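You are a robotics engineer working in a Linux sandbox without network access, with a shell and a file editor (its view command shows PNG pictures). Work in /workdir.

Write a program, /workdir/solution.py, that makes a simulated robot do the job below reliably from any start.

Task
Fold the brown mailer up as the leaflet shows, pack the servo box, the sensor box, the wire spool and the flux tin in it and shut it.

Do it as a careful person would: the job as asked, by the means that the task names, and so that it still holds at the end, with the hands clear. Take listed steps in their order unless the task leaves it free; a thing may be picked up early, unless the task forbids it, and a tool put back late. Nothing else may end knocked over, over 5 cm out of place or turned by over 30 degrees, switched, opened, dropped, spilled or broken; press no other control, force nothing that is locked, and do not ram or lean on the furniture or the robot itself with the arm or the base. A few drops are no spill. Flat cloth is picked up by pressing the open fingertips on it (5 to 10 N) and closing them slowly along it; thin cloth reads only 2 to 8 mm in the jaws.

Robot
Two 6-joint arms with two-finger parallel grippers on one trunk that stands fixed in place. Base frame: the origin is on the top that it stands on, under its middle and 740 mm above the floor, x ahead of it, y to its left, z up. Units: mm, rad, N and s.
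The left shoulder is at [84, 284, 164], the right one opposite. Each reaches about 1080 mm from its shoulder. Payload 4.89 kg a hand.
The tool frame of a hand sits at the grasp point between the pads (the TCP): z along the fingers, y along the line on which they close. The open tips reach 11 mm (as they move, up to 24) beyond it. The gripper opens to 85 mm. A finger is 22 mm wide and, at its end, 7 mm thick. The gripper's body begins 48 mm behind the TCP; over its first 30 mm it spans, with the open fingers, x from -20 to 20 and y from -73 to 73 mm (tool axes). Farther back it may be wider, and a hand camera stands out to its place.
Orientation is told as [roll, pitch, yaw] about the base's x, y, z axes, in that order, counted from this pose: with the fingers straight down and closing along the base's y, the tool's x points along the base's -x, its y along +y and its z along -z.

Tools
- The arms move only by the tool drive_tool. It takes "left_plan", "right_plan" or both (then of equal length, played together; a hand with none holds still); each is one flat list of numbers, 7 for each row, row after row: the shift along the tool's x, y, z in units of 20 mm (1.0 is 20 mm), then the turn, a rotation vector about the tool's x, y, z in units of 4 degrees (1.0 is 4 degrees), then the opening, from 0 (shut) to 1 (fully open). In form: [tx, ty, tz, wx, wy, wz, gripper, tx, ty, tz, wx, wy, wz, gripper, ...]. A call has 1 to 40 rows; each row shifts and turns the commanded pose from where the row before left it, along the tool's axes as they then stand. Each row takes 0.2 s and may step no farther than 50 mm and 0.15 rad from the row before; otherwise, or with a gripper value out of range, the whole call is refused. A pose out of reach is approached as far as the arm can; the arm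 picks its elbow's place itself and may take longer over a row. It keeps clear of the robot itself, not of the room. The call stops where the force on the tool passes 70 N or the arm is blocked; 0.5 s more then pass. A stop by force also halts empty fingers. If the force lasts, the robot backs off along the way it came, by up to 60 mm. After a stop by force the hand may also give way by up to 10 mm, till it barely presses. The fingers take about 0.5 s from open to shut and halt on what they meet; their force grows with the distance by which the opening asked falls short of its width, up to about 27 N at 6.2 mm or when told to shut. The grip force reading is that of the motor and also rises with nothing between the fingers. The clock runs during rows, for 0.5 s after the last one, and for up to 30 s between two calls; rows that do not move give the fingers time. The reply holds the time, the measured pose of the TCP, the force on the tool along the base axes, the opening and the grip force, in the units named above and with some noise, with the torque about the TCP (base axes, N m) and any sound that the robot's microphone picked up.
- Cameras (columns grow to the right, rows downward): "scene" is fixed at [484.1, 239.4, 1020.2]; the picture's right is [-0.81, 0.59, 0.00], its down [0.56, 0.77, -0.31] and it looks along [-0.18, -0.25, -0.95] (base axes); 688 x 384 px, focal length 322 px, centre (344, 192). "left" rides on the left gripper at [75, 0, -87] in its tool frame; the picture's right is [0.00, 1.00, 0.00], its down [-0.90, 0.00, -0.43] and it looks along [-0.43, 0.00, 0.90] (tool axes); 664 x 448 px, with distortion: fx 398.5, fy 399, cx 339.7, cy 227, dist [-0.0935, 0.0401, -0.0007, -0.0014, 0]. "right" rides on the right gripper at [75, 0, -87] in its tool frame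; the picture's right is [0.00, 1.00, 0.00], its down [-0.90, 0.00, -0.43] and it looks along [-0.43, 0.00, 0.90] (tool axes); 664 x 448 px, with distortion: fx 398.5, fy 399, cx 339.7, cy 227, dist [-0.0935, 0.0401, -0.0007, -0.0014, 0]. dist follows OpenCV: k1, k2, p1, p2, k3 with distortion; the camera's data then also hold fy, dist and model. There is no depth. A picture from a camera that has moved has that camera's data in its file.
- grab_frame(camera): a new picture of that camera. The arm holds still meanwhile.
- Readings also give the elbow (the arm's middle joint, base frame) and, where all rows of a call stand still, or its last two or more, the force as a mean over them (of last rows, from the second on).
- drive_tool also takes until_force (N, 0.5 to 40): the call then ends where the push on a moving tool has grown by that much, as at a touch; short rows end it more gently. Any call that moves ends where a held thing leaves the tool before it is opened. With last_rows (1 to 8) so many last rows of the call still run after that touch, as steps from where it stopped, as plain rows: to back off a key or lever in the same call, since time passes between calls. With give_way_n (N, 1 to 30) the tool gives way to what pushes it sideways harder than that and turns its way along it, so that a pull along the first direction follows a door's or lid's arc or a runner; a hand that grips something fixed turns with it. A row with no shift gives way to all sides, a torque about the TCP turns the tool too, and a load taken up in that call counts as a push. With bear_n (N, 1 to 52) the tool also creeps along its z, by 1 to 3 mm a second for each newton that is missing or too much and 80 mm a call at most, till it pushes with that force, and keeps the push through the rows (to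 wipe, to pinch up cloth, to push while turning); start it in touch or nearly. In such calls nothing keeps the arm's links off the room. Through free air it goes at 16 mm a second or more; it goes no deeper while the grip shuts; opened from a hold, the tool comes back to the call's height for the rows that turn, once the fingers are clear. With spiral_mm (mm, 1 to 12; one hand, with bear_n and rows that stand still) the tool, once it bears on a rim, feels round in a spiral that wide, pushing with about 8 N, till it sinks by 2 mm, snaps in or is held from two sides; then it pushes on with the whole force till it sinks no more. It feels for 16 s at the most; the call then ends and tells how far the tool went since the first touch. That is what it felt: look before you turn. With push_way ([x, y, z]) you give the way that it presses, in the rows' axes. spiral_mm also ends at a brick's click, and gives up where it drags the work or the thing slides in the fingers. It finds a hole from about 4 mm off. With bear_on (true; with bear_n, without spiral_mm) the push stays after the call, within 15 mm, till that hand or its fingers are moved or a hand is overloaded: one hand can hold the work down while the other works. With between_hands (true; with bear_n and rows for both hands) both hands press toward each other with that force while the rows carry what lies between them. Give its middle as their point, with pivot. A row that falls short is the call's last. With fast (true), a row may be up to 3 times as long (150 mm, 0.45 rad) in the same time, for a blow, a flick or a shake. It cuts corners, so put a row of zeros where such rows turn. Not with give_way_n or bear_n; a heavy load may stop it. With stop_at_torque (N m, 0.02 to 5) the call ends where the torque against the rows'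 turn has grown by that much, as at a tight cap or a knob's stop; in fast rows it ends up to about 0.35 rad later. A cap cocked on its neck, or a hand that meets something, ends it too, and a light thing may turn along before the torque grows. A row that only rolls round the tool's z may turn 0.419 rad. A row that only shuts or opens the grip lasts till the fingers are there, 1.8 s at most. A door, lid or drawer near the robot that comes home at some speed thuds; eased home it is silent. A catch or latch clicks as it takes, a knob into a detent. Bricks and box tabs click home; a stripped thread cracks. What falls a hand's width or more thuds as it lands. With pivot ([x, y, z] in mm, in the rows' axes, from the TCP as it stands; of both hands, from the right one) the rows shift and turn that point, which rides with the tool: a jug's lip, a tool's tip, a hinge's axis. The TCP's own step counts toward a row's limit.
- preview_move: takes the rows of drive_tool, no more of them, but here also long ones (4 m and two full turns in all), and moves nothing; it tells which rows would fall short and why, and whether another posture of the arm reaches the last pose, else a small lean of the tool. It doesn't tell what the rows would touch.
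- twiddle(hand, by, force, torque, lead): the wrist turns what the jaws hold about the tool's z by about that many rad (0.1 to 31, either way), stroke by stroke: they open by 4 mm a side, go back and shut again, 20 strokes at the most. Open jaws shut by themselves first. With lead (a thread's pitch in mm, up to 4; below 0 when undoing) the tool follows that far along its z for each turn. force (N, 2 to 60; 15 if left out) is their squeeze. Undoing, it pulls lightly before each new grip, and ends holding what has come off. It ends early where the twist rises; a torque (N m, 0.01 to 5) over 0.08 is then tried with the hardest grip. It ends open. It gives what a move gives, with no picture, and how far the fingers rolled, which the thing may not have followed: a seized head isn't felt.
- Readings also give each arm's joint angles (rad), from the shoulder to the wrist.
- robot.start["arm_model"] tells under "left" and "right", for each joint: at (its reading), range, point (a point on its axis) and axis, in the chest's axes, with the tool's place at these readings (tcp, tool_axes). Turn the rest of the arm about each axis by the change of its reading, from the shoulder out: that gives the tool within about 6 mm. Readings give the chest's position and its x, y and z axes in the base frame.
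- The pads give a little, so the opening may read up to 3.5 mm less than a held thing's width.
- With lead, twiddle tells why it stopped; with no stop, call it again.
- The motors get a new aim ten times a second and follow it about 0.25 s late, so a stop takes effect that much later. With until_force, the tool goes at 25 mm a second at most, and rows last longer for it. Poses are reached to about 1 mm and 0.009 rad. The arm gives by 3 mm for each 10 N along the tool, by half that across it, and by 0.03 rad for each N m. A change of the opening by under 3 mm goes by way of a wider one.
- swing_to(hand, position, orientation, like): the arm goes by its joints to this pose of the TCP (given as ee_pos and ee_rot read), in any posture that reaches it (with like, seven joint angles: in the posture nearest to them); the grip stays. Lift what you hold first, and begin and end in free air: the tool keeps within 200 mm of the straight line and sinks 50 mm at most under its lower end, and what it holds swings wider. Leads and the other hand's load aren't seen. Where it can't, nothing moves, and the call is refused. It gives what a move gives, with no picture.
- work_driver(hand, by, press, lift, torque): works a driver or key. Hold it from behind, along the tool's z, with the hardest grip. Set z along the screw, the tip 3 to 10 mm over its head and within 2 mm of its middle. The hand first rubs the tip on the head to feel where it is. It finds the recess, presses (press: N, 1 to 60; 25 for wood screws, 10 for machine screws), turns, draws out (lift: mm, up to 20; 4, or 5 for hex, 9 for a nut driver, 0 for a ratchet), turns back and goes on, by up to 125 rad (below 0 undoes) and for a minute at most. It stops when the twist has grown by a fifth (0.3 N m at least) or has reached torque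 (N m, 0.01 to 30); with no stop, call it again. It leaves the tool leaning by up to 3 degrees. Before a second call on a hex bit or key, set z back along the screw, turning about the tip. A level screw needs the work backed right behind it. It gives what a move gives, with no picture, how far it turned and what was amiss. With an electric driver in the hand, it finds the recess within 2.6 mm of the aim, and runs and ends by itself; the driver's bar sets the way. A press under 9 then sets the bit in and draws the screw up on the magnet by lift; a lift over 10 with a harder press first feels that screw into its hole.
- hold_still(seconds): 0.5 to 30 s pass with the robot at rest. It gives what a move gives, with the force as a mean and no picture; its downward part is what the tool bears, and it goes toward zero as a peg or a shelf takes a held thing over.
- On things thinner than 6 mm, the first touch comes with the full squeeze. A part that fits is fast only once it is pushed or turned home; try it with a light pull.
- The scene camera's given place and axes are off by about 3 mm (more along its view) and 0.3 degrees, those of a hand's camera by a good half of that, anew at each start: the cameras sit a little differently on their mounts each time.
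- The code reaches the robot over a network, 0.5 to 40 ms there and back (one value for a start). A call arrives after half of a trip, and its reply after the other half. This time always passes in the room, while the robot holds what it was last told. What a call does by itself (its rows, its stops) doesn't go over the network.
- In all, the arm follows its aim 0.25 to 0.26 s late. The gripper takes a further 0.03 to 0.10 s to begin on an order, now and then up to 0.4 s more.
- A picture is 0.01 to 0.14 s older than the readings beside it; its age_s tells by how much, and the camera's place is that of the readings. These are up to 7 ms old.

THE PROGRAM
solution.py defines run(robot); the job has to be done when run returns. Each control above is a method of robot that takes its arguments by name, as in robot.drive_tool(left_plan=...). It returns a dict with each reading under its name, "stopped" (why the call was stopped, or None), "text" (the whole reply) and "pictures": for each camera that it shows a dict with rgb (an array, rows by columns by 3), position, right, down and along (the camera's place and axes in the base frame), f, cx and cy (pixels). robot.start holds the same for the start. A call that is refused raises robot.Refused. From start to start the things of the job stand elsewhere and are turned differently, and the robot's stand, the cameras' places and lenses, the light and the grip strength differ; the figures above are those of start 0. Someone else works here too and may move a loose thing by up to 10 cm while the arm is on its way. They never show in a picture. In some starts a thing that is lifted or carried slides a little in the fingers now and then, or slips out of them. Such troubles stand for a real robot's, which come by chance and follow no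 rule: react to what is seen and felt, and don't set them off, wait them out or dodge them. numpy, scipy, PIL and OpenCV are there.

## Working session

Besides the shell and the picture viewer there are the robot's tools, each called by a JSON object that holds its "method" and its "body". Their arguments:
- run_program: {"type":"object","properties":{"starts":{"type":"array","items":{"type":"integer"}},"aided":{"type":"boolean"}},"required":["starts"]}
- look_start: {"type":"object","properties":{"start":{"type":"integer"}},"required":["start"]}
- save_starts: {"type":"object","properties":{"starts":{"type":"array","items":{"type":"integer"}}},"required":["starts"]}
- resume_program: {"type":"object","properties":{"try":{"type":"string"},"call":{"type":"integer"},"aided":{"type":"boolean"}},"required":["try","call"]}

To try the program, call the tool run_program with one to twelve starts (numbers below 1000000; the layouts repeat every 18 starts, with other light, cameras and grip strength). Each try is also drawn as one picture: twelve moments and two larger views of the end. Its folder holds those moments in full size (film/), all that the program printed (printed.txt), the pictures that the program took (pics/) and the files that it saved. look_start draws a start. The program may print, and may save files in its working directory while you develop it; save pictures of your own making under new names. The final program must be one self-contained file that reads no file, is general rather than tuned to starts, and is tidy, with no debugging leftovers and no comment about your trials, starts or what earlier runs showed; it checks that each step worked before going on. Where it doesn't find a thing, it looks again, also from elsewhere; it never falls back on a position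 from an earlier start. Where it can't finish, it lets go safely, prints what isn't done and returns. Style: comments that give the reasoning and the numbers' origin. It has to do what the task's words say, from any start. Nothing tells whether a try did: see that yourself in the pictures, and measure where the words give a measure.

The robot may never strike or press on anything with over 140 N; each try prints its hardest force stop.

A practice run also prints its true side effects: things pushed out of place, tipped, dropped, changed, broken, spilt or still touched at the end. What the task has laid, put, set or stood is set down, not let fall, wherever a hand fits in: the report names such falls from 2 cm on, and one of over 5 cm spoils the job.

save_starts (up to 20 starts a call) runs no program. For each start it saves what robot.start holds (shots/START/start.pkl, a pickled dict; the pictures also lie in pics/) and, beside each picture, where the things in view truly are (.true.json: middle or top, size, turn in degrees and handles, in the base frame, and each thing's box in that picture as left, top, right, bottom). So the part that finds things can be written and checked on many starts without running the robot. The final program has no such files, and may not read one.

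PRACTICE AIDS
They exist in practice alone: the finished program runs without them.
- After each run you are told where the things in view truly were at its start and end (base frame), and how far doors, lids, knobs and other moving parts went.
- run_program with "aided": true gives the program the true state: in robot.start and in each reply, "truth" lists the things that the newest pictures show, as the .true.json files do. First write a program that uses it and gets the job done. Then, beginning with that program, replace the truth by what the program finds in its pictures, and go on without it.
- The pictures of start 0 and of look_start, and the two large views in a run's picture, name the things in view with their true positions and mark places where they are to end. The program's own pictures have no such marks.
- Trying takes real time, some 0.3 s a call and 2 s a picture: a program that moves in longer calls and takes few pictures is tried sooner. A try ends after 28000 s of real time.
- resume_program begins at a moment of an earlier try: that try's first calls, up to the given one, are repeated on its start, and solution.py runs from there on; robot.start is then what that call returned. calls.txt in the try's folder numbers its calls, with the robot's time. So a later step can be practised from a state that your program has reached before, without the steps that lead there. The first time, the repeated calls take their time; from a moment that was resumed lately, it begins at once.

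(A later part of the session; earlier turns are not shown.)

{"method": "run_program", "body": {"starts": [0,2,5,7,12,11,31], "aided": true}}

```text
start 0: the program ran to its end; ended at 1380 s after 639 calls; force stops 1, the hardest at 70 N; side effects: none; picture: runs/043_start0/film.png
truly, at the start (base frame, mm): brown mailer middle [306.0, -88.0, 2.0], turned 73.0 degrees; servo box middle [228.0, 219.0, 17.0], turned 17.0 degrees; brown mailer inside top [302.0, -87.0, 3.0], turned 73.0 degrees; sensor box middle [289.0, 351.0, 17.0], turned 7.0 degrees; wire spool middle [315.0, 239.0, 17.0], turned 13.0 degrees; flux tin middle [201.0, 331.0, 17.0], turned 33.0 degrees; brown mailer right front ear middle [420.0, -3.0, 2.0], turned to -0.0 degrees (shut 90.0, open 0.0); packing board middle [258.0, 287.0, 4.0], turned 13.0 degrees; brown mailer right wall top middle [351.0, 60.0, 2.0], turned to 0.0 degrees (shut 90.0, open 0.0); brown mailer right inner wall middle [361.0, 91.0, 2.0], turned to 0.0 degrees (shut 90.0, open 0.0); brown mailer right outer wall middle [342.0, 29.0, 2.0], turned to -0.0 degrees (shut 90.0, open 0.0); brown mailer front wall middle [387.0, -113.0, 2.0], turned to 0.0 degrees (shut 90.0, open 0.0); brown mailer right back ear middle [259.0, 47.0, 2.0], turned to 0.0 degrees (shut 90.0, open 0.0); brown mailer back wall middle [224.0, -62.0, 2.0], turned to -0.0 degrees (shut 90.0, open 0.0); brown mailer left front ear middle [352.0, -222.0, 2.0], turned to -0.0 degrees (shut 90.0, open 0.0); brown mailer right lid wing middle [173.0, 61.0, 2.0], turned to 0.0 degrees (shut 90.0, open 0.0)
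truly, at the end (base frame, mm): brown mailer middle [268.0, -185.0, 2.0], turned -138.0 degrees; brown mailer left wall top middle [335.0, -124.0, 59.0], turned to 91.1 degrees (shut 90.0, open 0.0); brown mailer right wall top middle [201.0, -246.0, 59.0], turned to 93.4 degrees (shut 90.0, open 0.0); brown mailer left lid wing middle [329.0, -132.0, 36.0], turned to 93.4 degrees (shut 90.0, open 0.0); brown mailer lid middle [269.0, -186.0, 57.0], turned to 92.3 degrees (shut 90.0, open 0.0); brown mailer left outer wall middle [337.0, -122.0, 31.0], turned to 89.5 degrees (shut 90.0, open 0.0); brown mailer left inner wall middle [332.0, -127.0, 31.0], turned to 88.2 degrees (shut 90.0, open 0.0); brown mailer right lid wing middle [210.0, -240.0, 36.0], turned to 95.4 degrees (shut 90.0, open 0.0); brown mailer right outer wall middle [199.0, -248.0, 31.0], turned to 89.5 degrees (shut 90.0, open 0.0); brown mailer right inner wall middle [204.0, -243.0, 31.0], turned to 85.9 degrees (shut 90.0, open 0.0); brown mailer front wall middle [230.0, -143.0, 30.0], turned to 89.9 degrees (shut 90.0, open 0.0); brown mailer tuck flap middle [232.0, -145.0, 29.0], turned to 87.1 degrees (shut 90.0, open 0.0); brown mailer back wall middle [306.0, -227.0, 31.0], turned to 90.1 degrees (shut 90.0, open 0.0); mailer leaflet middle [-183.0, -99.0, 133.0], turned 84.0 degrees
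truly, parts that move: brown mailer right front ear turns from 90 (shut) to 0 (open) degrees: -0 at the start, -27.9 to 151.1 on the way, 89.5 at the end; brown mailer right wall top turns from 90 (shut) to 0 (open) degrees: 0 at the start, 0 to 99.1 on the way, 93.4 at the end; brown mailer right inner wall turns from 90 (shut) to 0 (open) degrees: 0 at the start, 0 to 109.5 on the way, 85.9 at the end; brown mailer right outer wall turns from 90 (shut) to 0 (open) degrees: -0 at the start, -0 to 90.3 on the way, 89.5 at the end; brown mailer front wall turns from 90 (shut) to 0 (open) degrees: 0 at the start, 0 to 146.9 on the way, 89.9 at the end; brown mailer right back ear turns from 90 (shut) to 0 (open) degrees: 0 at the start, -3.8 to 151.3 on the way, 89.5 at the end; brown mailer back wall turns from 90 (shut) to 0 (open) degrees: -0 at the start, -0 to 142.1 on the way, 90.1 at the end; brown mailer left front ear turns from 90 (shut) to 0 (open) degrees: -0 at the start, -27.9 to 152.2 on the way, 89.5 at the end

start 2: the program ran to its end; ended at 652 s after 266 calls; force stops 0; side effects: none; picture: runs/043_start2/film.png
truly, at the start (base frame, mm): brown mailer middle [323.0, -148.0, 2.0], turned 96.0 degrees; servo box middle [182.0, 310.0, 17.0], turned -95.0 degrees; brown mailer inside top [319.0, -149.0, 3.0], turned 96.0 degrees; sensor box middle [282.0, 203.0, 17.0], turned -105.0 degrees; wire spool middle [168.0, 221.0, 17.0], turned -99.0 degrees; flux tin middle [296.0, 292.0, 17.0], turned -79.0 degrees; packing board middle [234.0, 256.0, 4.0], turned -99.0 degrees; brown mailer right front ear middle [395.0, -26.0, 2.0], turned to -0.0 degrees (shut 90.0, open 0.0); brown mailer front wall middle [408.0,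 -140.0, 2.0], turned to -0.0 degrees (shut 90.0, open 0.0); brown mailer left front ear middle [418.0, -254.0, 2.0], turned to -0.0 degrees (shut 90.0, open 0.0); brown mailer right outer wall middle [311.0, -26.0, 2.0], turned to -0.0 degrees (shut 90.0, open 0.0); brown mailer right wall top middle [308.0, 6.0, 2.0], turned to 0.0 degrees (shut 90.0, open 0.0); brown mailer right inner wall middle [305.0, 38.0, 2.0], turned to 0.0 degrees (shut 90.0, open 0.0); brown mailer left outer wall middle [335.0, -270.0, 2.0], turned to -0.0 degrees (shut 90.0, open 0.0); brown mailer left wall top middle [338.0, -302.0, 2.0], turned to 0.0 degrees (shut 90.0, open 0.0); brown mailer right back ear middle [228.0, -42.0, 2.0], turned to 0.0 degrees (shut 90.0, open 0.0)
truly, at the end (base frame, mm): brown mailer middle [287.0, -149.0, 2.0], turned -101.0 degrees; servo box middle [182.0, 310.0, 17.0], turned -95.0 degrees; brown mailer inside top [291.0, -150.0, 3.0], turned -101.0 degrees; sensor box middle [282.0, 203.0, 17.0], turned -105.0 degrees; wire spool middle [168.0, 221.0, 17.0], turned -99.0 degrees; flux tin middle [296.0, 292.0, 17.0], turned -79.0 degrees; brown mailer tuck flap middle [420.0, -176.0, 172.0], turned to 23.1 degrees (shut 90.0, open 0.0); brown mailer right lid wing middle [363.0, -270.0, 104.0], turned to -1.4 degrees (shut 90.0, open 0.0); brown mailer left lid wing middle [403.0, -67.0, 104.0], turned to 0.3 degrees (shut 90.0, open 0.0); brown mailer lid middle [382.0, -168.0, 103.0], turned to -28.6 degrees (shut 90.0, open 0.0); brown mailer left inner wall middle [310.0, -36.0, 62.0], turned to 65.3 degrees (shut 90.0, open 0.0); brown mailer right back ear middle [304.0, -246.0, 32.0], turned to 85.3 degrees (shut 90.0, open 0.0); brown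 mailer right front ear middle [238.0, -232.0, 30.0], turned to 88.7 degrees (shut 90.0, open 0.0); brown mailer left wall top middle [314.0, -14.0, 43.0], turned to 39.6 degrees (shut 90.0, open 0.0); brown mailer left back ear middle [340.0, -67.0, 32.0], turned to 87.1 degrees (shut 90.0, open 0.0); brown mailer back wall middle [347.0, -161.0, 30.0], turned to 82.3 degrees (shut 90.0, open 0.0)
truly, parts that move: brown mailer right front ear turns from 90 (shut) to 0 (open) degrees: -0 at the start, -27.9 to 150.3 on the way, 88.7 at the end; brown mailer front wall turns from 90 (shut) to 0 (open) degrees: -0 at the start, -0 to 146.8 on the way, 87.5 at the end; brown mailer left front ear turns from 90 (shut) to 0 (open) degrees: -0 at the start, -27.9 to 148.9 on the way, 88.4 at the end; brown mailer right outer wall turns from 90 (shut) to 0 (open) degrees: -0 at the start, -0 to 7.8 on the way, 0.5 at the end; brown mailer right wall top turns from 90 (shut) to 0 (open) degrees: 0 at the start, 0 to 0.8 on the way, 0.6 at the end; brown mailer right inner wall turns from 90 (shut) to 0 (open) degrees: 0 at the start, 0 to 0.2 on the way, 0.1 at the end; brown mailer left outer wall turns from 90 (shut) to 0 (open) degrees: -0 at the start, -0 to 90 on the way, 40.3 at the end; brown mailer left wall top turns from 90 (shut) to 0 (open) degrees: 0 at the start, 0 to 70.6 on the way, 39.6 at the end

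start 5: the program ran to its end; ended at 1160 s after 519 calls; force stops 1, the hardest at 73 N; side effects: none; picture: runs/043_start5/film.png
truly, at the start (base frame, mm): brown mailer middle [302.0, -85.0, 2.0], turned 62.0 degrees; servo box middle [219.0, 314.0, 17.0], turned -6.0 degrees; brown mailer inside top [298.0, -83.0, 3.0], turned 62.0 degrees; sensor box middle [327.0, 413.0, 17.0], turned -16.0 degrees; wire spool middle [307.0, 299.0, 17.0], turned -10.0 degrees; flux tin middle [238.0, 428.0, 17.0], turned 10.0 degrees; packing board middle [273.0, 366.0, 4.0], turned -10.0 degrees; brown mailer right front ear middle [430.0, -24.0, 2.0], turned to -0.0 degrees (shut 90.0, open 0.0); brown mailer right wall top middle [375.0, 51.0, 2.0], turned to 0.0 degrees (shut 90.0, open 0.0); brown mailer right inner wall middle [390.0, 79.0, 2.0], turned to 0.0 degrees (shut 90.0, open 0.0); brown mailer right outer wall middle [360.0, 23.0, 2.0], turned to -0.0 degrees (shut 90.0, open 0.0); brown mailer front wall middle [377.0, -126.0, 2.0], turned to 0.0 degrees (shut 90.0, open 0.0); brown mailer right lid wing middle [201.0, 86.0, 2.0], turned to 0.0 degrees (shut 90.0, open 0.0); brown mailer right back ear middle [282.0, 56.0, 2.0], turned to 0.0 degrees (shut 90.0, open 0.0); brown mailer back wall middle [226.0, -45.0, 2.0], turned to -0.0 degrees (shut 90.0, open 0.0); brown mailer left front ear middle [322.0, -226.0, 2.0], turned to -0.0 degrees (shut 90.0, open 0.0)
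truly, at the end (base frame, mm): brown mailer right wall top middle [256.0, -122.0, 60.0], turned to 89.3 degrees (shut 90.0, open 0.0); brown mailer lid middle [280.0, -209.0, 57.0], turned to 91.1 degrees (shut 90.0, open 0.0); brown mailer right lid wing middle [258.0, -132.0, 36.0], turned to 94.9 degrees (shut 90.0, open 0.0); brown mailer right inner wall middle [257.0, -126.0, 31.0], turned to 89.9 degrees (shut 90.0, open 0.0); brown mailer right outer wall middle [255.0, -119.0, 31.0], turned to 89.5 degrees (shut 90.0, open 0.0); brown mailer back wall middle [226.0, -224.0, 31.0], turned to 91.3 degrees (shut 90.0, open 0.0); brown mailer left wall top middle [304.0, -296.0, 59.0], turned to 91.3 degrees (shut 90.0, open 0.0); brown mailer tuck flap middle [332.0, -195.0, 29.0], turned to 88.5 degrees (shut 90.0, open 0.0); brown mailer front wall middle [335.0, -194.0, 30.0], turned to 89.0 degrees (shut 90.0, open 0.0); brown mailer left lid wing middle [301.0, -287.0, 36.0], turned to 94.4 degrees (shut 90.0, open 0.0); brown mailer left inner wall middle [303.0, -292.0, 31.0], turned to 88.0 degrees (shut 90.0, open 0.0); brown mailer left outer wall middle [305.0, -299.0, 31.0], turned to 89.5 degrees (shut 90.0, open 0.0)
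truly, parts that move: brown mailer right front ear turns from 90 (shut) to 0 (open) degrees: -0 at the start, -26.7 to 149.2 on the way, 89.5 at the end; brown mailer right wall top turns from 90 (shut) to 0 (open) degrees: 0 at the start, 0 to 99 on the way, 89.3 at the end; brown mailer right inner wall turns from 90 (shut) to 0 (open) degrees: 0 at the start, 0 to 108.7 on the way, 89.9 at the end; brown mailer right outer wall turns from 90 (shut) to 0 (open) degrees: -0 at the start, -0 to 90.5 on the way, 89.5 at the end; brown mailer front wall turns from 90 (shut) to 0 (open) degrees: 0 at the start, 0 to 145.9 on the way, 89 at the end; brown mailer right lid wing turns from 90 (shut) to 0 (open) degrees: 0 at the start, 0 to 160 on the way, 94.9 at the end; brown mailer right back ear turns from 90 (shut) to 0 (open) degrees: 0 at the start, -12 to 149.6 on the way, 91 at the end; brown mailer back wall turns from 90 (shut) to 0 (open) degrees: -0 at the start, -0 to 140.6 on the way, 91.3 at the end

start 7: the program ran to its end; ended at 1227 s after 567 calls; force stops 0; side effects: none; picture: runs/043_start7/film.png
truly, at the start (base frame, mm): brown mailer middle [212.0, -92.0, 2.0], turned 62.0 degrees; servo box middle [186.0, 205.0, 17.0], turned 103.0 degrees; brown mailer inside top [209.0, -90.0, 3.0], turned 62.0 degrees; wire spool middle [172.0, 294.0, 17.0], turned 99.0 degrees; flux tin middle [73.0, 187.0, 17.0], turned 119.0 degrees; brown mailer right front ear middle [340.0, -29.0, 2.0], turned to -0.0 degrees (shut 90.0, open 0.0); brown mailer right inner wall middle [298.0, 74.0, 2.0], turned to 0.0 degrees (shut 90.0, open 0.0); brown mailer right wall top middle [284.0, 46.0, 2.0], turned to 0.0 degrees (shut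 90.0, open 0.0); brown mailer right outer wall middle [269.0, 17.0, 2.0], turned to -0.0 degrees (shut 90.0, open 0.0); packing board middle [120.0, 240.0, 4.0], turned 99.0 degrees; brown mailer front wall middle [288.0, -131.0, 2.0], turned to 0.0 degrees (shut 90.0, open 0.0); brown mailer right back ear middle [191.0, 49.0, 2.0], turned to 0.0 degrees (shut 90.0, open 0.0); brown mailer right lid wing middle [109.0, 79.0, 2.0], turned to 0.0 degrees (shut 90.0, open 0.0); brown mailer back wall middle [136.0, -52.0, 2.0], turned to -0.0 degrees (shut 90.0, open 0.0)
truly, at the end (base frame, mm): brown mailer middle [223.0, -117.0, 2.0], turned -69.0 degrees; brown mailer right wall top middle [255.0, -202.0, 59.0], turned to 91.1 degrees (shut 90.0, open 0.0); brown mailer left wall top middle [192.0, -33.0, 59.0], turned to 92.5 degrees (shut 90.0, open 0.0); brown mailer lid middle [226.0, -116.0, 57.0], turned to 93.8 degrees (shut 90.0, open 0.0); brown mailer right lid wing middle [255.0, -192.0, 36.0], turned to 92.1 degrees (shut 90.0, open 0.0); brown mailer left front ear middle [162.0, -44.0, 29.0], turned to 89.5 degrees (shut 90.0, open 0.0); brown mailer left lid wing middle [198.0, -40.0, 36.0], turned to 92.5 degrees (shut 90.0, open 0.0); brown mailer right outer wall middle [256.0, -205.0, 31.0], turned to 89.5 degrees (shut 90.0, open 0.0); brown mailer front wall middle [170.0, -137.0, 30.0], turned to 89.7 degrees (shut 90.0, open 0.0); brown mailer right inner wall middle [254.0, -198.0, 31.0], turned to 88.2 degrees (shut 90.0, open 0.0); brown mailer tuck flap middle [174.0, -136.0, 30.0], turned to 85.4 degrees (shut 90.0, open 0.0); brown mailer left inner wall middle [193.0, -36.0, 31.0], turned to 86.8 degrees (shut 90.0, open 0.0);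 brown mailer left outer wall middle [191.0, -30.0, 31.0], turned to 89.5 degrees (shut 90.0, open 0.0); brown mailer back wall middle [277.0, -97.0, 31.0], turned to 88.5 degrees (shut 90.0, open 0.0); mailer leaflet middle [-231.0, -79.0, 133.0], turned 78.0 degrees; packing board middle [120.0, 240.0, 4.0], turned 99.0 degrees
truly, parts that move: brown mailer right front ear turns from 90 (shut) to 0 (open) degrees: -0 at the start, -34.1 to 149.6 on the way, 89.5 at the end; brown mailer right inner wall turns from 90 (shut) to 0 (open) degrees: 0 at the start, -0.1 to 109.7 on the way, 88.2 at the end; brown mailer right wall top turns from 90 (shut) to 0 (open) degrees: 0 at the start, -0.1 to 99.3 on the way, 91.1 at the end; brown mailer right outer wall turns from 90 (shut) to 0 (open) degrees: -0 at the start, -0 to 90.4 on the way, 89.5 at the end; brown mailer front wall turns from 90 (shut) to 0 (open) degrees: 0 at the start, 0 to 148.3 on the way, 89.7 at the end; brown mailer right back ear turns from 90 (shut) to 0 (open) degrees: 0 at the start, -20.8 to 151.8 on the way, 90.2 at the end; brown mailer right lid wing turns from 90 (shut) to 0 (open) degrees: 0 at the start, 0 to 154.9 on the way, 92.1 at the end; brown mailer back wall turns from 90 (shut) to 0 (open) degrees: -0 at the start, -0 to 143.8 on the way, 88.5 at the end

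start 12: the program ran to its end; ended at 691 s after 287 calls; force stops 0; side effects: none; picture: runs/043_start12/film.png
truly, at the start (base frame, mm): brown mailer middle [200.0, -107.0, 2.0], turned 127.0 degrees; servo box middle [203.0, 317.0, 17.0], turned -96.0 degrees; brown mailer inside top [197.0, -110.0, 3.0], turned 127.0 degrees; sensor box middle [302.0, 209.0, 17.0], turned -106.0 degrees; wire spool middle [188.0, 228.0, 17.0], turned -100.0 degrees; flux tin middle [317.0, 298.0, 17.0], turned -80.0 degrees; brown mailer left front ear middle [337.0, -148.0, 2.0], turned to -0.0 degrees (shut 90.0, open 0.0); brown mailer front wall middle [268.0, -56.0, 2.0], turned to 0.0 degrees (shut 90.0, open 0.0); packing board middle [255.0, 263.0, 4.0], turned -100.0 degrees; brown mailer right front ear middle [199.0, 35.0, 2.0], turned to -0.0 degrees (shut 90.0, open 0.0); brown mailer left outer wall middle [274.0, -205.0, 2.0], turned to -0.0 degrees (shut 90.0, open 0.0); brown mailer left wall top middle [293.0, -231.0, 2.0], turned to 0.0 degrees (shut 90.0, open 0.0); brown mailer left inner wall middle [313.0, -256.0, 2.0], turned to 0.0 degrees (shut 90.0, open 0.0); brown mailer right outer wall middle [127.0, -9.0, 2.0], turned to -0.0 degrees (shut 90.0, open 0.0); brown mailer left back ear middle [202.0, -250.0, 2.0], turned to 0.0 degrees (shut 90.0, open 0.0); brown mailer right wall top middle [107.0, 17.0, 2.0], turned to 0.0 degrees (shut 90.0, open 0.0)
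truly, at the end (base frame, mm): brown mailer middle [322.0, 15.0, 2.0], turned -175.0 degrees; servo box middle [203.0, 317.0, 17.0], turned -96.0 degrees; brown mailer inside top [322.0, 11.0, 3.0], turned -175.0 degrees; sensor box middle [302.0, 209.0, 17.0], turned -106.0 degrees; wire spool middle [188.0, 228.0, 17.0], turned -100.0 degrees; flux tin middle [317.0, 298.0, 17.0], turned -80.0 degrees; brown mailer right front ear middle [228.0, 39.0, 30.0], turned to 88.1 degrees (shut 90.0, open 0.0); brown mailer right lid wing middle [226.0, -73.0, 110.0], turned to 0.2 degrees (shut 90.0, open 0.0); brown mailer right back ear middle [234.0, -24.0, 29.0], turned to 87.6 degrees (shut 90.0, open 0.0); brown mailer right outer wall middle [200.0, 4.0, 2.0], turned to 0.6 degrees (shut 90.0, open 0.0); brown mailer tuck flap middle [331.0, -88.0, 184.0], turned to 22.4 degrees (shut 90.0, open 0.0); brown mailer front wall middle [316.0, 73.0, 30.0], turned to 86.9 degrees (shut 90.0, open 0.0); brown mailer right wall top middle [167.0, 1.0, 2.0], turned to 0.8 degrees (shut 90.0, open 0.0); brown mailer lid middle [329.0, -63.0, 109.0], turned to -26.7 degrees (shut 90.0, open 0.0); brown mailer right inner wall middle [136.0, -2.0, 3.0], turned to 0.1 degrees (shut 90.0, open 0.0); brown mailer back wall middle [327.0, -41.0, 31.0], turned to 91.3 degrees (shut 90.0, open 0.0)
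truly, parts that move: brown mailer left front ear turns from 90 (shut) to 0 (open) degrees: -0 at the start, -27.9 to 144.5 on the way, 89.5 at the end; brown mailer front wall turns from 90 (shut) to 0 (open) degrees: 0 at the start, 0 to 146.8 on the way, 86.9 at the end; brown mailer right front ear turns from 90 (shut) to 0 (open) degrees: -0 at the start, -27.9 to 148.9 on the way, 88.1 at the end; brown mailer left outer wall turns from 90 (shut) to 0 (open) degrees: -0 at the start, -17.2 to 90.3 on the way, 89.5 at the end; brown mailer left wall top turns from 90 (shut) to 0 (open) degrees: 0 at the start, 0 to 99 on the way, 89.1 at the end; brown mailer left inner wall turns from 90 (shut) to 0 (open) degrees: 0 at the start, 0 to 109.3 on the way, 90.2 at the end; brown mailer right outer wall turns from 90 (shut) to 0 (open) degrees: -0 at the start, -0 to 7.1 on the way, 0.6 at the end; brown mailer left back ear turns from 90 (shut) to 0 (open) degrees: 0 at the start, -15.9 to 148.5 on the way, 89.5 at the end

start 11: the program ran to its end; ended at 1728 s after 773 calls; force stops 0; side effects: none; picture: runs/043_start11/film.png
truly, at the start (base frame, mm): brown mailer middle [126.0, 80.0, 2.0], turned -87.0 degrees; servo box middle [312.0, -266.0, 17.0], turned 170.0 degrees; brown mailer inside top [130.0, 81.0, 3.0], turned -87.0 degrees; sensor box middle [197.0, -355.0, 17.0], turned 160.0 degrees; wire spool middle [225.0, -244.0, 17.0], turned 166.0 degrees; flux tin middle [284.0, -377.0, 17.0], turned -174.0 degrees; packing board middle [254.0, -313.0, 4.0], turned 166.0 degrees; brown mailer right lid wing middle [301.0, -14.0, 2.0], turned to 0.0 degrees (shut 90.0, open 0.0); mailer leaflet middle [528.0, 144.0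, 133.0], turned -100.0 degrees; brown mailer tuck flap middle [375.0, 93.0, 2.0], turned to -0.0 degrees (shut 90.0, open 0.0); brown mailer lid middle [295.0, 89.0, 2.0], turned to -0.0 degrees (shut 90.0, open 0.0); brown mailer right back ear middle [216.0, -30.0, 2.0], turned to 0.0 degrees (shut 90.0, open 0.0); brown mailer back wall middle [211.0, 85.0, 2.0], turned to -0.0 degrees (shut 90.0, open 0.0); brown mailer right outer wall middle [132.0, -42.0, 2.0], turned to -0.0 degrees (shut 90.0, open 0.0); brown mailer right wall top middle [134.0, -74.0, 2.0], turned to 0.0 degrees (shut 90.0, open 0.0); brown mailer left lid wing middle [291.0, 192.0, 2.0], turned to 0.0 degrees (shut 90.0, open 0.0)
truly, at the end (base frame, mm): brown mailer middle [296.0, 152.0, 2.0], turned 72.0 degrees; brown mailer left wall top middle [268.0, 66.0, 60.0], turned to 85.6 degrees (shut 90.0, open 0.0); brown mailer right wall top middle [324.0, 237.0, 60.0], turned to 89.5 degrees (shut 90.0, open 0.0); brown mailer lid middle [295.0, 152.0, 57.0], turned to 92.0 degrees (shut 90.0, open 0.0); brown mailer right lid wing middle [320.0, 229.0, 36.0], turned to 93.4 degrees (shut 90.0, open 0.0); brown mailer left lid wing middle [269.0, 75.0, 36.0], turned to 93.0 degrees (shut 90.0, open 0.0); brown mailer right front ear middle [354.0, 227.0, 29.0], turned to 89.5 degrees (shut 90.0, open 0.0); brown mailer left inner wall middle [269.0, 70.0, 32.0], turned to 93.7 degrees (shut 90.0, open 0.0); brown mailer right inner wall middle [323.0, 234.0, 31.0], turned to 89.7 degrees (shut 90.0, open 0.0); brown mailer left outer wall middle [267.0, 63.0, 31.0], turned to 89.5 degrees (shut 90.0, open 0.0); brown mailer front wall middle [350.0, 134.0, 30.0], turned to 89.8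 degrees (shut 90.0, open 0.0); brown mailer right outer wall middle [325.0, 240.0, 31.0], turned to 89.5 degrees (shut 90.0, open 0.0); brown mailer tuck flap middle [347.0, 135.0, 29.0], turned to 87.4 degrees (shut 90.0, open 0.0); brown mailer left front ear middle [298.0, 56.0, 29.0], turned to 89.5 degrees (shut 90.0, open 0.0); brown mailer back wall middle [242.0, 169.0, 31.0], turned to 90.4 degrees (shut 90.0, open 0.0); mailer leaflet middle [555.0, 146.0, 133.0], turned -104.0 degrees
truly, parts that move: brown mailer right lid wing turns from 90 (shut) to 0 (open) degrees: 0 at the start, -1.1 to 157.4 on the way, 93.4 at the end; brown mailer tuck flap turns from 90 (shut) to 0 (open) degrees: -0 at the start, -0 to 115.4 on the way, 87.4 at the end; brown mailer lid turns from 90 (shut) to 0 (open) degrees: -0 at the start, -61.7 to 92.4 on the way, 92 at the end; brown mailer right back ear turns from 90 (shut) to 0 (open) degrees: 0 at the start, -7.8 to 149.9 on the way, 89.5 at the end; brown mailer back wall turns from 90 (shut) to 0 (open) degrees: -0 at the start, -0.1 to 138.6 on the way, 90.4 at the end; brown mailer right outer wall turns from 90 (shut) to 0 (open) degrees: -0 at the start, -1 to 90.3 on the way, 89.5 at the end; brown mailer right wall top turns from 90 (shut) to 0 (open) degrees: 0 at the start, 0 to 89.7 on the way, 89.5 at the end; brown mailer left lid wing turns from 90 (shut) to 0 (open) degrees: 0 at the start, -1.5 to 156.2 on the way, 93 at the end

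start 31: the program ran to its end; ended at 892 s after 414 calls; force stops 0; side effects: none; picture: runs/043_start31/film.png
truly, at the start (base frame, mm): brown mailer middle [62.0, -210.0, 2.0], turned -40.0 degrees; servo box middle [382.0, -408.0, 17.0], turned -97.0 degrees; brown mailer inside top [65.0, -207.0, 3.0], turned -40.0 degrees; sensor box middle [477.0, -519.0, 17.0], turned -107.0 degrees; wire spool middle [364.0, -497.0, 17.0], turned -101.0 degrees; flux tin middle [494.0, -431.0, 17.0], turned -81.0 degrees; mailer leaflet middle [402.0, 15.0, 133.0], turned -58.0 degrees; brown mailer tuck flap middle [222.0, -18.0, 2.0], turned to -0.0 degrees (shut 90.0, open 0.0); brown mailer right lid wing middle [250.0, -145.0, 2.0], turned to 0.0 degrees (shut 90.0, open 0.0); brown mailer lid middle [170.0, -79.0, 2.0], turned to -0.0 degrees (shut 90.0, open 0.0); brown mailer right back ear middle [204.0, -218.0, 2.0], turned to 0.0 degrees (shut 90.0, open 0.0); brown mailer back wall middle [117.0, -144.0, 2.0], turned to -0.0 degrees (shut 90.0, open 0.0); brown mailer left lid wing middle [92.0, -13.0, 2.0], turned to 0.0 degrees (shut 90.0, open 0.0); brown mailer right outer wall middle [156.0, -288.0, 2.0], turned to -0.0 degrees (shut 90.0, open 0.0); brown mailer right wall top middle [181.0, -309.0, 2.0], turned to 0.0 degrees (shut 90.0, open 0.0); brown mailer right inner wall middle [206.0, -329.0, 2.0], turned to 0.0 degrees (shut 90.0, open 0.0)
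truly, at the end (base frame, mm): brown mailer middle [-297.0, -37.0, 2.0], turned -175.0 degrees; brown mailer inside top [-297.0, -41.0, 3.0], turned -175.0 degrees; brown mailer tuck flap middle [-289.0, -136.0, 186.0], turned to 23.3 degrees (shut 90.0, open 0.0); brown mailer lid middle [-291.0, -115.0, 110.0], turned to -23.0 degrees (shut 90.0, open 0.0); brown mailer right lid wing middle [-394.0, -124.0, 111.0], turned to 0.2 degrees (shut 90.0, open 0.0); brown mailer right wall top middle [-387.0, -45.0, 60.0], turned to 89.7 degrees (shut 90.0, open 0.0); brown mailer front wall middle [-302.0, 19.0, 30.0], turned to 89.8 degrees (shut 90.0, open 0.0); brown mailer left lid wing middle [-188.0, -106.0, 111.0], turned to 0.2 degrees (shut 90.0, open 0.0); brown mailer left wall top middle [-207.0, -30.0, 59.0], turned to 91.4 degrees (shut 90.0, open 0.0); brown mailer right front ear middle [-390.0, -13.0, 29.0], turned to 89.5 degrees (shut 90.0, open 0.0); brown mailer right inner wall middle [-383.0, -44.0, 31.0], turned to 89.6 degrees (shut 90.0, open 0.0); brown mailer right outer wall middle [-391.0, -45.0, 31.0], turned to 89.5 degrees (shut 90.0, open 0.0); brown mailer left front ear middle [-210.0, 2.0, 29.0], turned to 89.5 degrees (shut 90.0, open 0.0); brown mailer back wall middle [-293.0, -93.0, 31.0], turned to 90.0 degrees (shut 90.0, open 0.0); brown mailer left inner wall middle [-211.0, -30.0, 31.0], turned to 87.9 degrees (shut 90.0, open 0.0); brown mailer left outer wall middle [-204.0, -29.0, 31.0], turned to 89.5 degrees (shut 90.0, open 0.0)
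truly, parts that move: brown mailer tuck flap turns from 90 (shut) to 0 (open) degrees: -0 at the start, -0 to 56.5 on the way, 23.3 at the end; brown mailer right lid wing turns from 90 (shut) to 0 (open) degrees: 0 at the start, 0 to 0.4 on the way, 0.2 at the end; brown mailer lid turns from 90 (shut) to 0 (open) degrees: -0 at the start, -48.1 to 13.3 on the way, -23 at the end; brown mailer right back ear turns from 90 (shut) to 0 (open) degrees: 0 at the start, -8.6 to 149 on the way, 89.5 at the end; brown mailer back wall turns from 90 (shut) to 0 (open) degrees: -0 at the start, -0 to 139 on the way, 90 at the end; brown mailer left lid wing turns from 90 (shut) to 0 (open) degrees: 0 at the start, 0 to 0.3 on the way, 0.2 at the end; brown mailer right outer wall turns from 90 (shut) to 0 (open) degrees: -0 at the start, -0.1 to 90.3 on the way, 89.5 at the end; brown mailer right wall top turns from 90 (shut) to 0 (open) degrees: 0 at the start, 0 to 99.2 on the way, 89.7 at the end
```

```bash
cd /workdir; ls; ls runs | tail -12; wc -l src/*.py; cat build.sh
```

```text
__pycache__
build.sh
dev
geo.py
lg.sh
pics
runs
shots
solution.py
src
start0
tab.py
tri.py
042_start11
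042_start16
042_start2
042_start7
042_start9
043_start0
043_start11
043_start12
043_start2
043_start31
043_start5
043_start7
    57 src/10_math.py
   143 src/20_arm.py
   134 src/30_mailer.py
   115 src/40_plan.py
    99 src/50_robot.py
    95 src/52_view.py
   128 src/54_room.py
   260 src/56_fit.py
   102 src/58_things.py
   594 src/60_moves.py
    80 src/65_places.py
    89 src/70_bench.py
   222 src/72_look.py
   360 src/74_work.py
   242 src/80_job.py
  2720 total
#!/bin/sh
# build.sh            -> final single file
# build.sh STOP_T OVERRIDE [extra.py] -> with the logging harness
cd /workdir
if [ -n "$1" ]; then (cat src/*.py; echo "STOP_T,OVERRIDE,RUN=$1,$2,None"; cat dev/h.py; [ -n "$3" ] && cat dev/$3) > solution.py
else cat src/*.py > solution.py; fi; python3 -m py_compile solution.py
```

```bash
cd /workdir; grep -v "judge.*match \(1.00\|0.9\)" runs/043_start2/log.txt | grep -v "things\|prepared" | cut -c1-210 | head -120
```

```text
[0 t0]     room True table [-10. -50.] 0 leaflet [-186.1  -96.3] 91 [] board [235. 260.] 80 [(array([234., 256.]), -99.0)] blank [ 320. -145.   95.]
[7 t17]     room True table [-10. -60.] 0 leaflet [-179.  -95.] 90 [] board [235. 260.] 80 [(array([234., 256.]), -99.0)] blank [ 320. -145.   95.]
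[22 t65]     mounts [ 0.1  2.   1.1 -0.6  0.  -0.5] [ 0.1 -0.2  1.7 -0.4  0.1  0.3]
[22 t65]     calibrated err [-0.8  0.6 -0.4]  
[24 t71]     glance moved [-0.  -0.2 -0.1] err [-1.   0.7 -0.5]  
[31 t80]       judge [30] left match 0.74 stray 0.04 sig [1.3 1.9 0.6] [] 0.9s
[31 t80]     glance moved [ 1.4 -0.1 -0. ] err [-1.3 -0.7 -0.5]  
[31 t80] start the front wall
[42 t102]     look err [-1.4 -0.8 -0. ] front=26(-2) 
[44 t108]       judge [44] left match 0.83 stray 0.00 sig [1.3 2.2 0.6] [] 0.1s
[44 t108]     glance moved [-1.1  1.   0.1] err [-0.2  1.2  0.1]  
[44 t108] fold the front wall
[51 t135]     look err [-0.6 -0.5 -0.5] front=87(-0) fe+=-13(+0) fe-=-13(+0) 
[57 t146]     glance moved [-0.4 -0.6  0. ] err [-0.2 -0.1 -0.4]  
[65 t163]     glance moved [-0.   0.1  0. ] err [-0.1 -0.1 -0.4]  
[65 t163] start the tuck flap
[82 t195]     look err [-0.2 -0.2 -0.5] tuck=26(+2) 
[82 t195]   slide left clamp [ 323.2 -150.2   96.5] [ 211.2 -150.2  291.5] 12
[85 t203] (the left arm did not get through: it fell short)
[87 t205]     look err [-1.   0.5  0.4]  
[90 t210]     glance moved [ 0.8 -0.3 -0. ] err [-1.4 -0.3  0.3]  
[97 t222]     glance moved [-0.3 -0.   0. ] err [-0.4 -0.   0.4]  
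[97 t222] raise the back wall
[105 t245]     look err [-0.5  1.7  0.5] back=3(-1) lid=4(+2) tuck=28(+0) 
[107 t253]     glance moved [ 0.8  0.5 -0.1] err [-0.1  0.8  0.4]  
[107 t253] raise the back wall
[115 t281]     look err [-1.   1.4  0.5] back=41(-0) lid=10(+1) tuck=26(+0) 
[120 t287]     glance moved [ 0.1  0.1 -0. ] err [-1.1 -0.7 -0.5]  
[128 t297]       judge [127] right match 0.57 stray 0.00 sig [1.9 1.8 0.6] [] 1.2s
[128 t297]     glance moved [-6.1 -0.3  0.4] err [-0.6  5.4 -0.1]  BAD
[128 t297] fold the back wall
[136 t336]     look err [-0.3  1.2 -0.5] back=82(+3) lid=-24(-5) tuck=25(+0) be+=-12(-2) be-=-12(-1) 
[141 t345]     glance moved [-1.   0.1 -0.1] err [-0.2  1.2 -0.6] lid=-24(-5) 
[146 t354]       judge [146] left match 0.86 stray 0.00 sig [1.3 2.7 0.4] [] 0.0s
[146 t354]     glance moved [-1.3 -0.2 -0.1] err [-0.6 -0.4  0.3] back=79(+6) 
[146 t354] fold the right back ear
[153 t378]     look err [0.5 0.8 0.4] back=74(+2) be+=85(+0) 
[155 t381]     glance moved [ 0.3  0.2 -0.2] err [0.6 0.5 0.2]  
[155 t381] fold the right front ear
[162 t404]     look err [0.1 0.7 0.4] front=90(+0) fe+=89(+3) 
[162 t404]   slide right clamp [ 315.3 -152.    96.4] [ 287.3 -180.   171.4] 6
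[171 t422]     glance moved [-1.   2.8 -0.2] err [-0.1 -0.9  0.2]  
[177 t438]       judge [177] right match 0.85 stray 0.00 sig [2.5 1.3 0.5] [] 0.0s
[177 t438]     glance moved [0.1 0.7 0.5] err [ 0.6  0.5 -0.3]  
[177 t438] fold the left back ear
[184 t461]     look err [1.1 1.4 0.4] back=74(+1) be-=87(+1) 
[186 t469]       judge [186] right match 0.86 stray 0.00 sig [2.3 1.4 0.6] [] 0.0s
[186 t469]     glance moved [ 0.6 -0.7 -0. ] err [0.4 2.  0.4]  
[186 t469] fold the left front ear
[193 t492]     look err [1.3 1.6 0.3] front=90(+0) fe-=88(+2) 
[195 t496]     glance moved [-1.6 -3.7 -2. ] err [-1.4  3.   1.3]  
[195 t496] raise the left side
[206 t519]       judge [205] right match 0.55 stray 0.01 sig [1.2 1.5 0.6] [1.6] 2.2s
[209 t522]       judge [205, 208] right match 0.54 stray 0.01 sig [0.9 1.2 0.4] [1.3] 2.9s
[212 t527]       judge [205, 208, 211] right match 0.53 stray 0.01 sig [0.8 1.  0.4] [1.1] 2.9s
[212 t527]     LOOK FAILED the mailer cannot be made out
[212 t527]     look err [0.2 2.3 0.2] back=53(+23) o-=46(+1) BAD
[212 t527]   slide left clamp [ 285. -177.  171.] [ 285. -149.  261.] 7
[221 t551]     glance moved [-0.2 -1.3  0.2] err [ 0.5 -1.1  0.2] back=63(-9) 
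[229 t566]     glance moved [-0.1  1.9 -1.1] err [-1.4 -1.5  0.1]  
[229 t566] roll the left side in
[256 t617]     look err [ 1.6 -0.6 -0.2] back=81(+0) o-=37(+0) t-=40(+14) i-=65(-12) BAD
[256 t617] (the hands find no way to roll the left side in)
[258 t624]     look err [ 2.4 -1.2 -0.2]  
[258 t624] (the hands find no way to roll the left side in)
[260 t631]     look err [ 1.9 -1.2 -0.2]  
[260 t631] (the hands find no way to roll the left side in)
[262 t636]     look err [ 1.8 -1.1 -0.2]  
[262 t636] (the hands find no way to roll the left side in)
[264 t646]     look err [ 1.9 -1.  -0.2]  
[264 t646] (the hands find no way to roll the left side in)
[266 t652]     look err [ 1.8 -1.1 -0.2]  
[266 t652] Not finished: the hands find no way to roll the left side in.
[266 t652] Not packed: servo box, sensor box, wire spool, flux tin
[266 t652] The mailer is not known to be shut.
[266 t652] END cpu 89 real 1698 5500 2
```

```bash
cd /workdir; for s in 12 31; do echo == $s; grep -v "judge.*match \(1.00\|0.9\|0.8\)" runs/043_start$s/log.txt | grep -v "things\|prepared" | grep -v "glance moved.*\]  $" | cut -c1-190 | head -120; done
```

```text
== 12
[0 t0]     room True table [-20. -80.] 0 leaflet [-184. -125.] 94 [] board [250. 265.] 80 [(array([255., 263.]), -100.0)] blank [ 200. -110.  125.]
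[5 t20]     room True table [-20. -60.] 0 leaflet [-189.  -127.5] 97 [] board [255. 265.] 80 [(array([255., 263.]), -100.0)] blank [ 200. -110.  125.]
[19 t64]     mounts [-0.1 -0.4 -1.3 -0.1 -0.6  0.5] [ 0.   0.3  0.1  0.3 -0.1 -0.1]
[19 t64]     calibrated err [-0.3 -0.   0. ]  
[29 t85] start the front wall
[39 t105]     look err [ 0.5 -0.4  0. ] front=24(-1) 
[42 t108]       judge [41] left match 0.43 stray 0.00 sig [2.3 2.5 0.9] [] 0.8s
[42 t108] (the mailer is not as it was)
[48 t116]     look err [-0.1  0.8 -0.1]  
[58 t135] fold the front wall
[65 t157]     look err [ 0.   0.2 -0.2] front=87(+0) fe+=-13(+1) fe-=-13(-0) 
[79 t185] start the tuck flap
[90 t213]     look err [ 0.3  0.2 -0.2] tuck=28(-1) 
[90 t213]   slide left clamp [ 201.6 -106.9  126.8] [257.6 -78.9 201.8] 6
[112 t260] raise the back wall
[120 t283]     look err [-0.  -0.8 -0.2] back=40(-0) lid=8(+1) tuck=27(+0) 
[133 t301] fold the back wall
[141 t338]     look err [1.  0.3 0.6] back=80(+1) lid=-24(-1) tuck=22(+0) be+=-3(-1) be-=-3(-1) 
[151 t356] fold the left back ear
[153 t362] (the left arm did not get through: it fell short)
[160 t374]     look err [-1.7 -0.5  0.1] back=78(-1) be-=34(+2) 
[168 t390] fold the left back ear
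[175 t416]     look err [0.6 0.5 0.1] back=76(-0) be-=88(+3) 
[177 t424] fold the left front ear
[184 t447]     look err [ 0.8 -0.4 -0. ] front=90(-0) fe-=86(+3) 
[184 t447]   slide left clamp [ 236.1  -93.9 -158. ] [320.1  18.1 187. ] 5
[197 t476] fold the right back ear
[204 t502]     look err [1.2 0.1 0.2] back=72(-0) be+=90(+0) 
[206 t509] fold the right front ear
[213 t532]     look err [0.4 0.  0.2] front=90(-0) fe+=88(+3) 
[225 t549]       judge [224] left match 0.69 stray 0.00 sig [2.5 2.1 0.9] [] 1.1s
[225 t549] raise the left side
[235 t571]     look err [-0.2  0.3 -0.2] o-=47(+2) 
[251 t601]       judge [250] right match 0.69 stray 0.00 sig [1.6 1.  0.8] [] 1.1s
[251 t601] roll the left side in
[277 t658]     look err [-2.5 -0.3  0.4] back=91(-1) o-=92(+0) t-=-3(+0) i-=87(+0) 
[277 t658] (the hands find no way to roll the left side in)
[279 t664]     look err [-3.6 -0.   0.4]  
[279 t664] (the hands find no way to roll the left side in)
[281 t670]     look err [-3.7  0.   0.4]  
[281 t670] (the hands find no way to roll the left side in)
[283 t676]     look err [-3.7  0.   0.4]  
[283 t676] (the hands find no way to roll the left side in)
[285 t685]     look err [-3.7  0.1  0.4]  
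[285 t685] (the hands find no way to roll the left side in)
[287 t691]     look err [-3.7  0.1  0.4]  
[287 t691] Not finished: the hands find no way to roll the left side in.
[287 t691] Not packed: servo box, sensor box, wire spool, flux tin
[287 t691] The mailer is not known to be shut.
[287 t691] END cpu 92 real 1682 5509 2
== 31
[0 t0]     room True table [240. -90.] 44 leaflet [409.4   5.6] -58 [(array([402.,  15.]), -58.0)] board [ 430. -465.] 80 [] blank [  65. -215.  -40.]
[6 t12]     room True table [240. -90.] 44 leaflet [408.8   7.1] -58 [(array([402.,  15.]), -58.0)] board [ 430. -465.] 80 [] blank [  65. -210.  -40.]
[20 t58]     mounts [-1.3  0.  -0.1 -0.4 -1.2 -0.8] [ 0.2 -1.1 -0.2  0.3  0.   0.2]
[20 t58]     calibrated err [-0.   0.3  0.3]  
[20 t58]   slide left drag [  62.2 -209.7  -39.7] [-203.8  -55.7  -39.7] 21
[37 t98]     look err [-0.1  0.1 -0.1]  
[41 t103]       judge [40] left match 0.60 stray 0.20 sig [8.  6.1 1.3] [] 1.0s
[41 t103]     glance moved [ 9.  -5.5  0.4] err [10.4  1.1  0.2]  BAD
[48 t117] start the front wall
[58 t136]     look err [-1.   0.4 -0.2] front=22(+0) 
[69 t154] fold the front wall
[76 t181]     look err [-0.1  0.4 -0.2] front=87(-0) fe+=-13(-1) fe-=-13(-1) 
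[89 t200] start the tuck flap
[98 t221]     look err [ 0.7 -0.4  0.2] tuck=28(-1) 
[98 t221]   slide right clamp [  17.4 -148.7  -36.8] [-234.6   -8.7   38.2] 10
[120 t266] raise the back wall
[128 t288]     look err [0.2 0.1 0.1] back=44(+1) lid=1(+0) tuck=28(+0) 
[140 t308] fold the back wall
[148 t344]     look err [0.5 0.9 0.1] back=78(+2) lid=-22(-2) tuck=23(+0) be+=-1(-1) be-=-1(-2) 
[148 t344]   slide right clamp [-238.2   -7.    38.1] [-322.2   -7.    53.1] 4
[167 t382] fold the right back ear
[174 t406]     look err [ 0.3 -0.5 -0.1] back=74(+1) be+=89(+3) 
[176 t413] fold the right front ear
[183 t436]     look err [-0.2 -0.1 -0. ] front=90(+1) fe+=88(+3) 
[194 t456] fold the left back ear
[201 t479]     look err [-0.4  0.4 -0. ] back=70(+0) be-=91(+5) 
[203 t486]     glance moved [-0.4 -0.5  0.2] err [-1.   0.4  0.2] be-=91(+5) 
[203 t486] fold the left front ear
[211 t517]     look err [0.7 0.6 0.3] front=90(+2) fe-=88(+2) be-=91(+5) 
[213 t521]     glance moved [-0.5  0.1 -0.2] err [0.4 1.  0.1] be-=91(+5) 
[213 t521] raise the left side
[223 t542]     look err [ 0.3 -0.1 -0.1] be-=91(+5) o-=48(+2) 
[228 t551]     glance moved [0.3 0.8 0. ] err [ 1.2  0.1 -0.1] front=88(+4) be-=91(+5) 
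[237 t562]       judge [236] right match 0.47 stray 0.00 sig [1.1 1.6 0.8] [] 1.2s
[237 t562]     glance moved [-3.2 -0.2 -0.8] err [-0.5  0.3  1.1] front=88(+4) 
[237 t562] (the mailer is not as it was)
[243 t570]       judge [242] right match 0.68 stray 0.03 sig [1.  1.2 0.3] [] 0.7s
[246 t572]       judge [242, 245] right match 0.68 stray 0.03 sig [0.8 0.9 0.2] [] 1.1s
[249 t575]       judge [242, 245, 248] right match 0.68 stray 0.03 sig [0.7 0.8 0.2] [] 1.3s
[249 t575]     look err [-0.4 -0.3  0.2] back=78(+11) BAD
[260 t589]       judge [259] right match 0.76 stray 0.00 sig [1.1 1.5 0.7] [] 1.0s
[260 t589] roll the left side in
[286 t640]     look err [-1.7 -0.3  0.1] back=90(+0) o-=90(+0) t-=90(+0) i-=90(+0) 
[286 t640]   slide right clamp [-327.9   -7.5   50.1] [-215.9  -91.5  140.1] 7
[304 t672] raise the right side
[314 t693]     look err [ 0.2 -0.4  0.4] o+=47(+0) 
[314 t693]   slide right clamp [-214.9  -91.5  140.4] [-298.9  -35.5  185.4] 4
[320 t704] (the right arm did not get through: it fell short)
[323 t706]     look err [-0.6 -0.   0.1]  
[333 t726] roll the right side in
[358 t777]     look err [-1.   0.5  0.2] back=90(-0) o+=87(+0) t+=90(-58) i+=58(+0) BAD
[358 t777] pack the servo box
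[383 t844] (the servo box was not found)
[385 t848]     look err [-0.9 -0.5 -0. ]  
[414 t892] Not finished: the servo box was not found.
[414 t892] Not packed: servo box, sensor box, wire spool, flux tin
[414 t892] The mailer is not known to be shut.
[414 t892] END cpu 93 real 2255 5480 2
```

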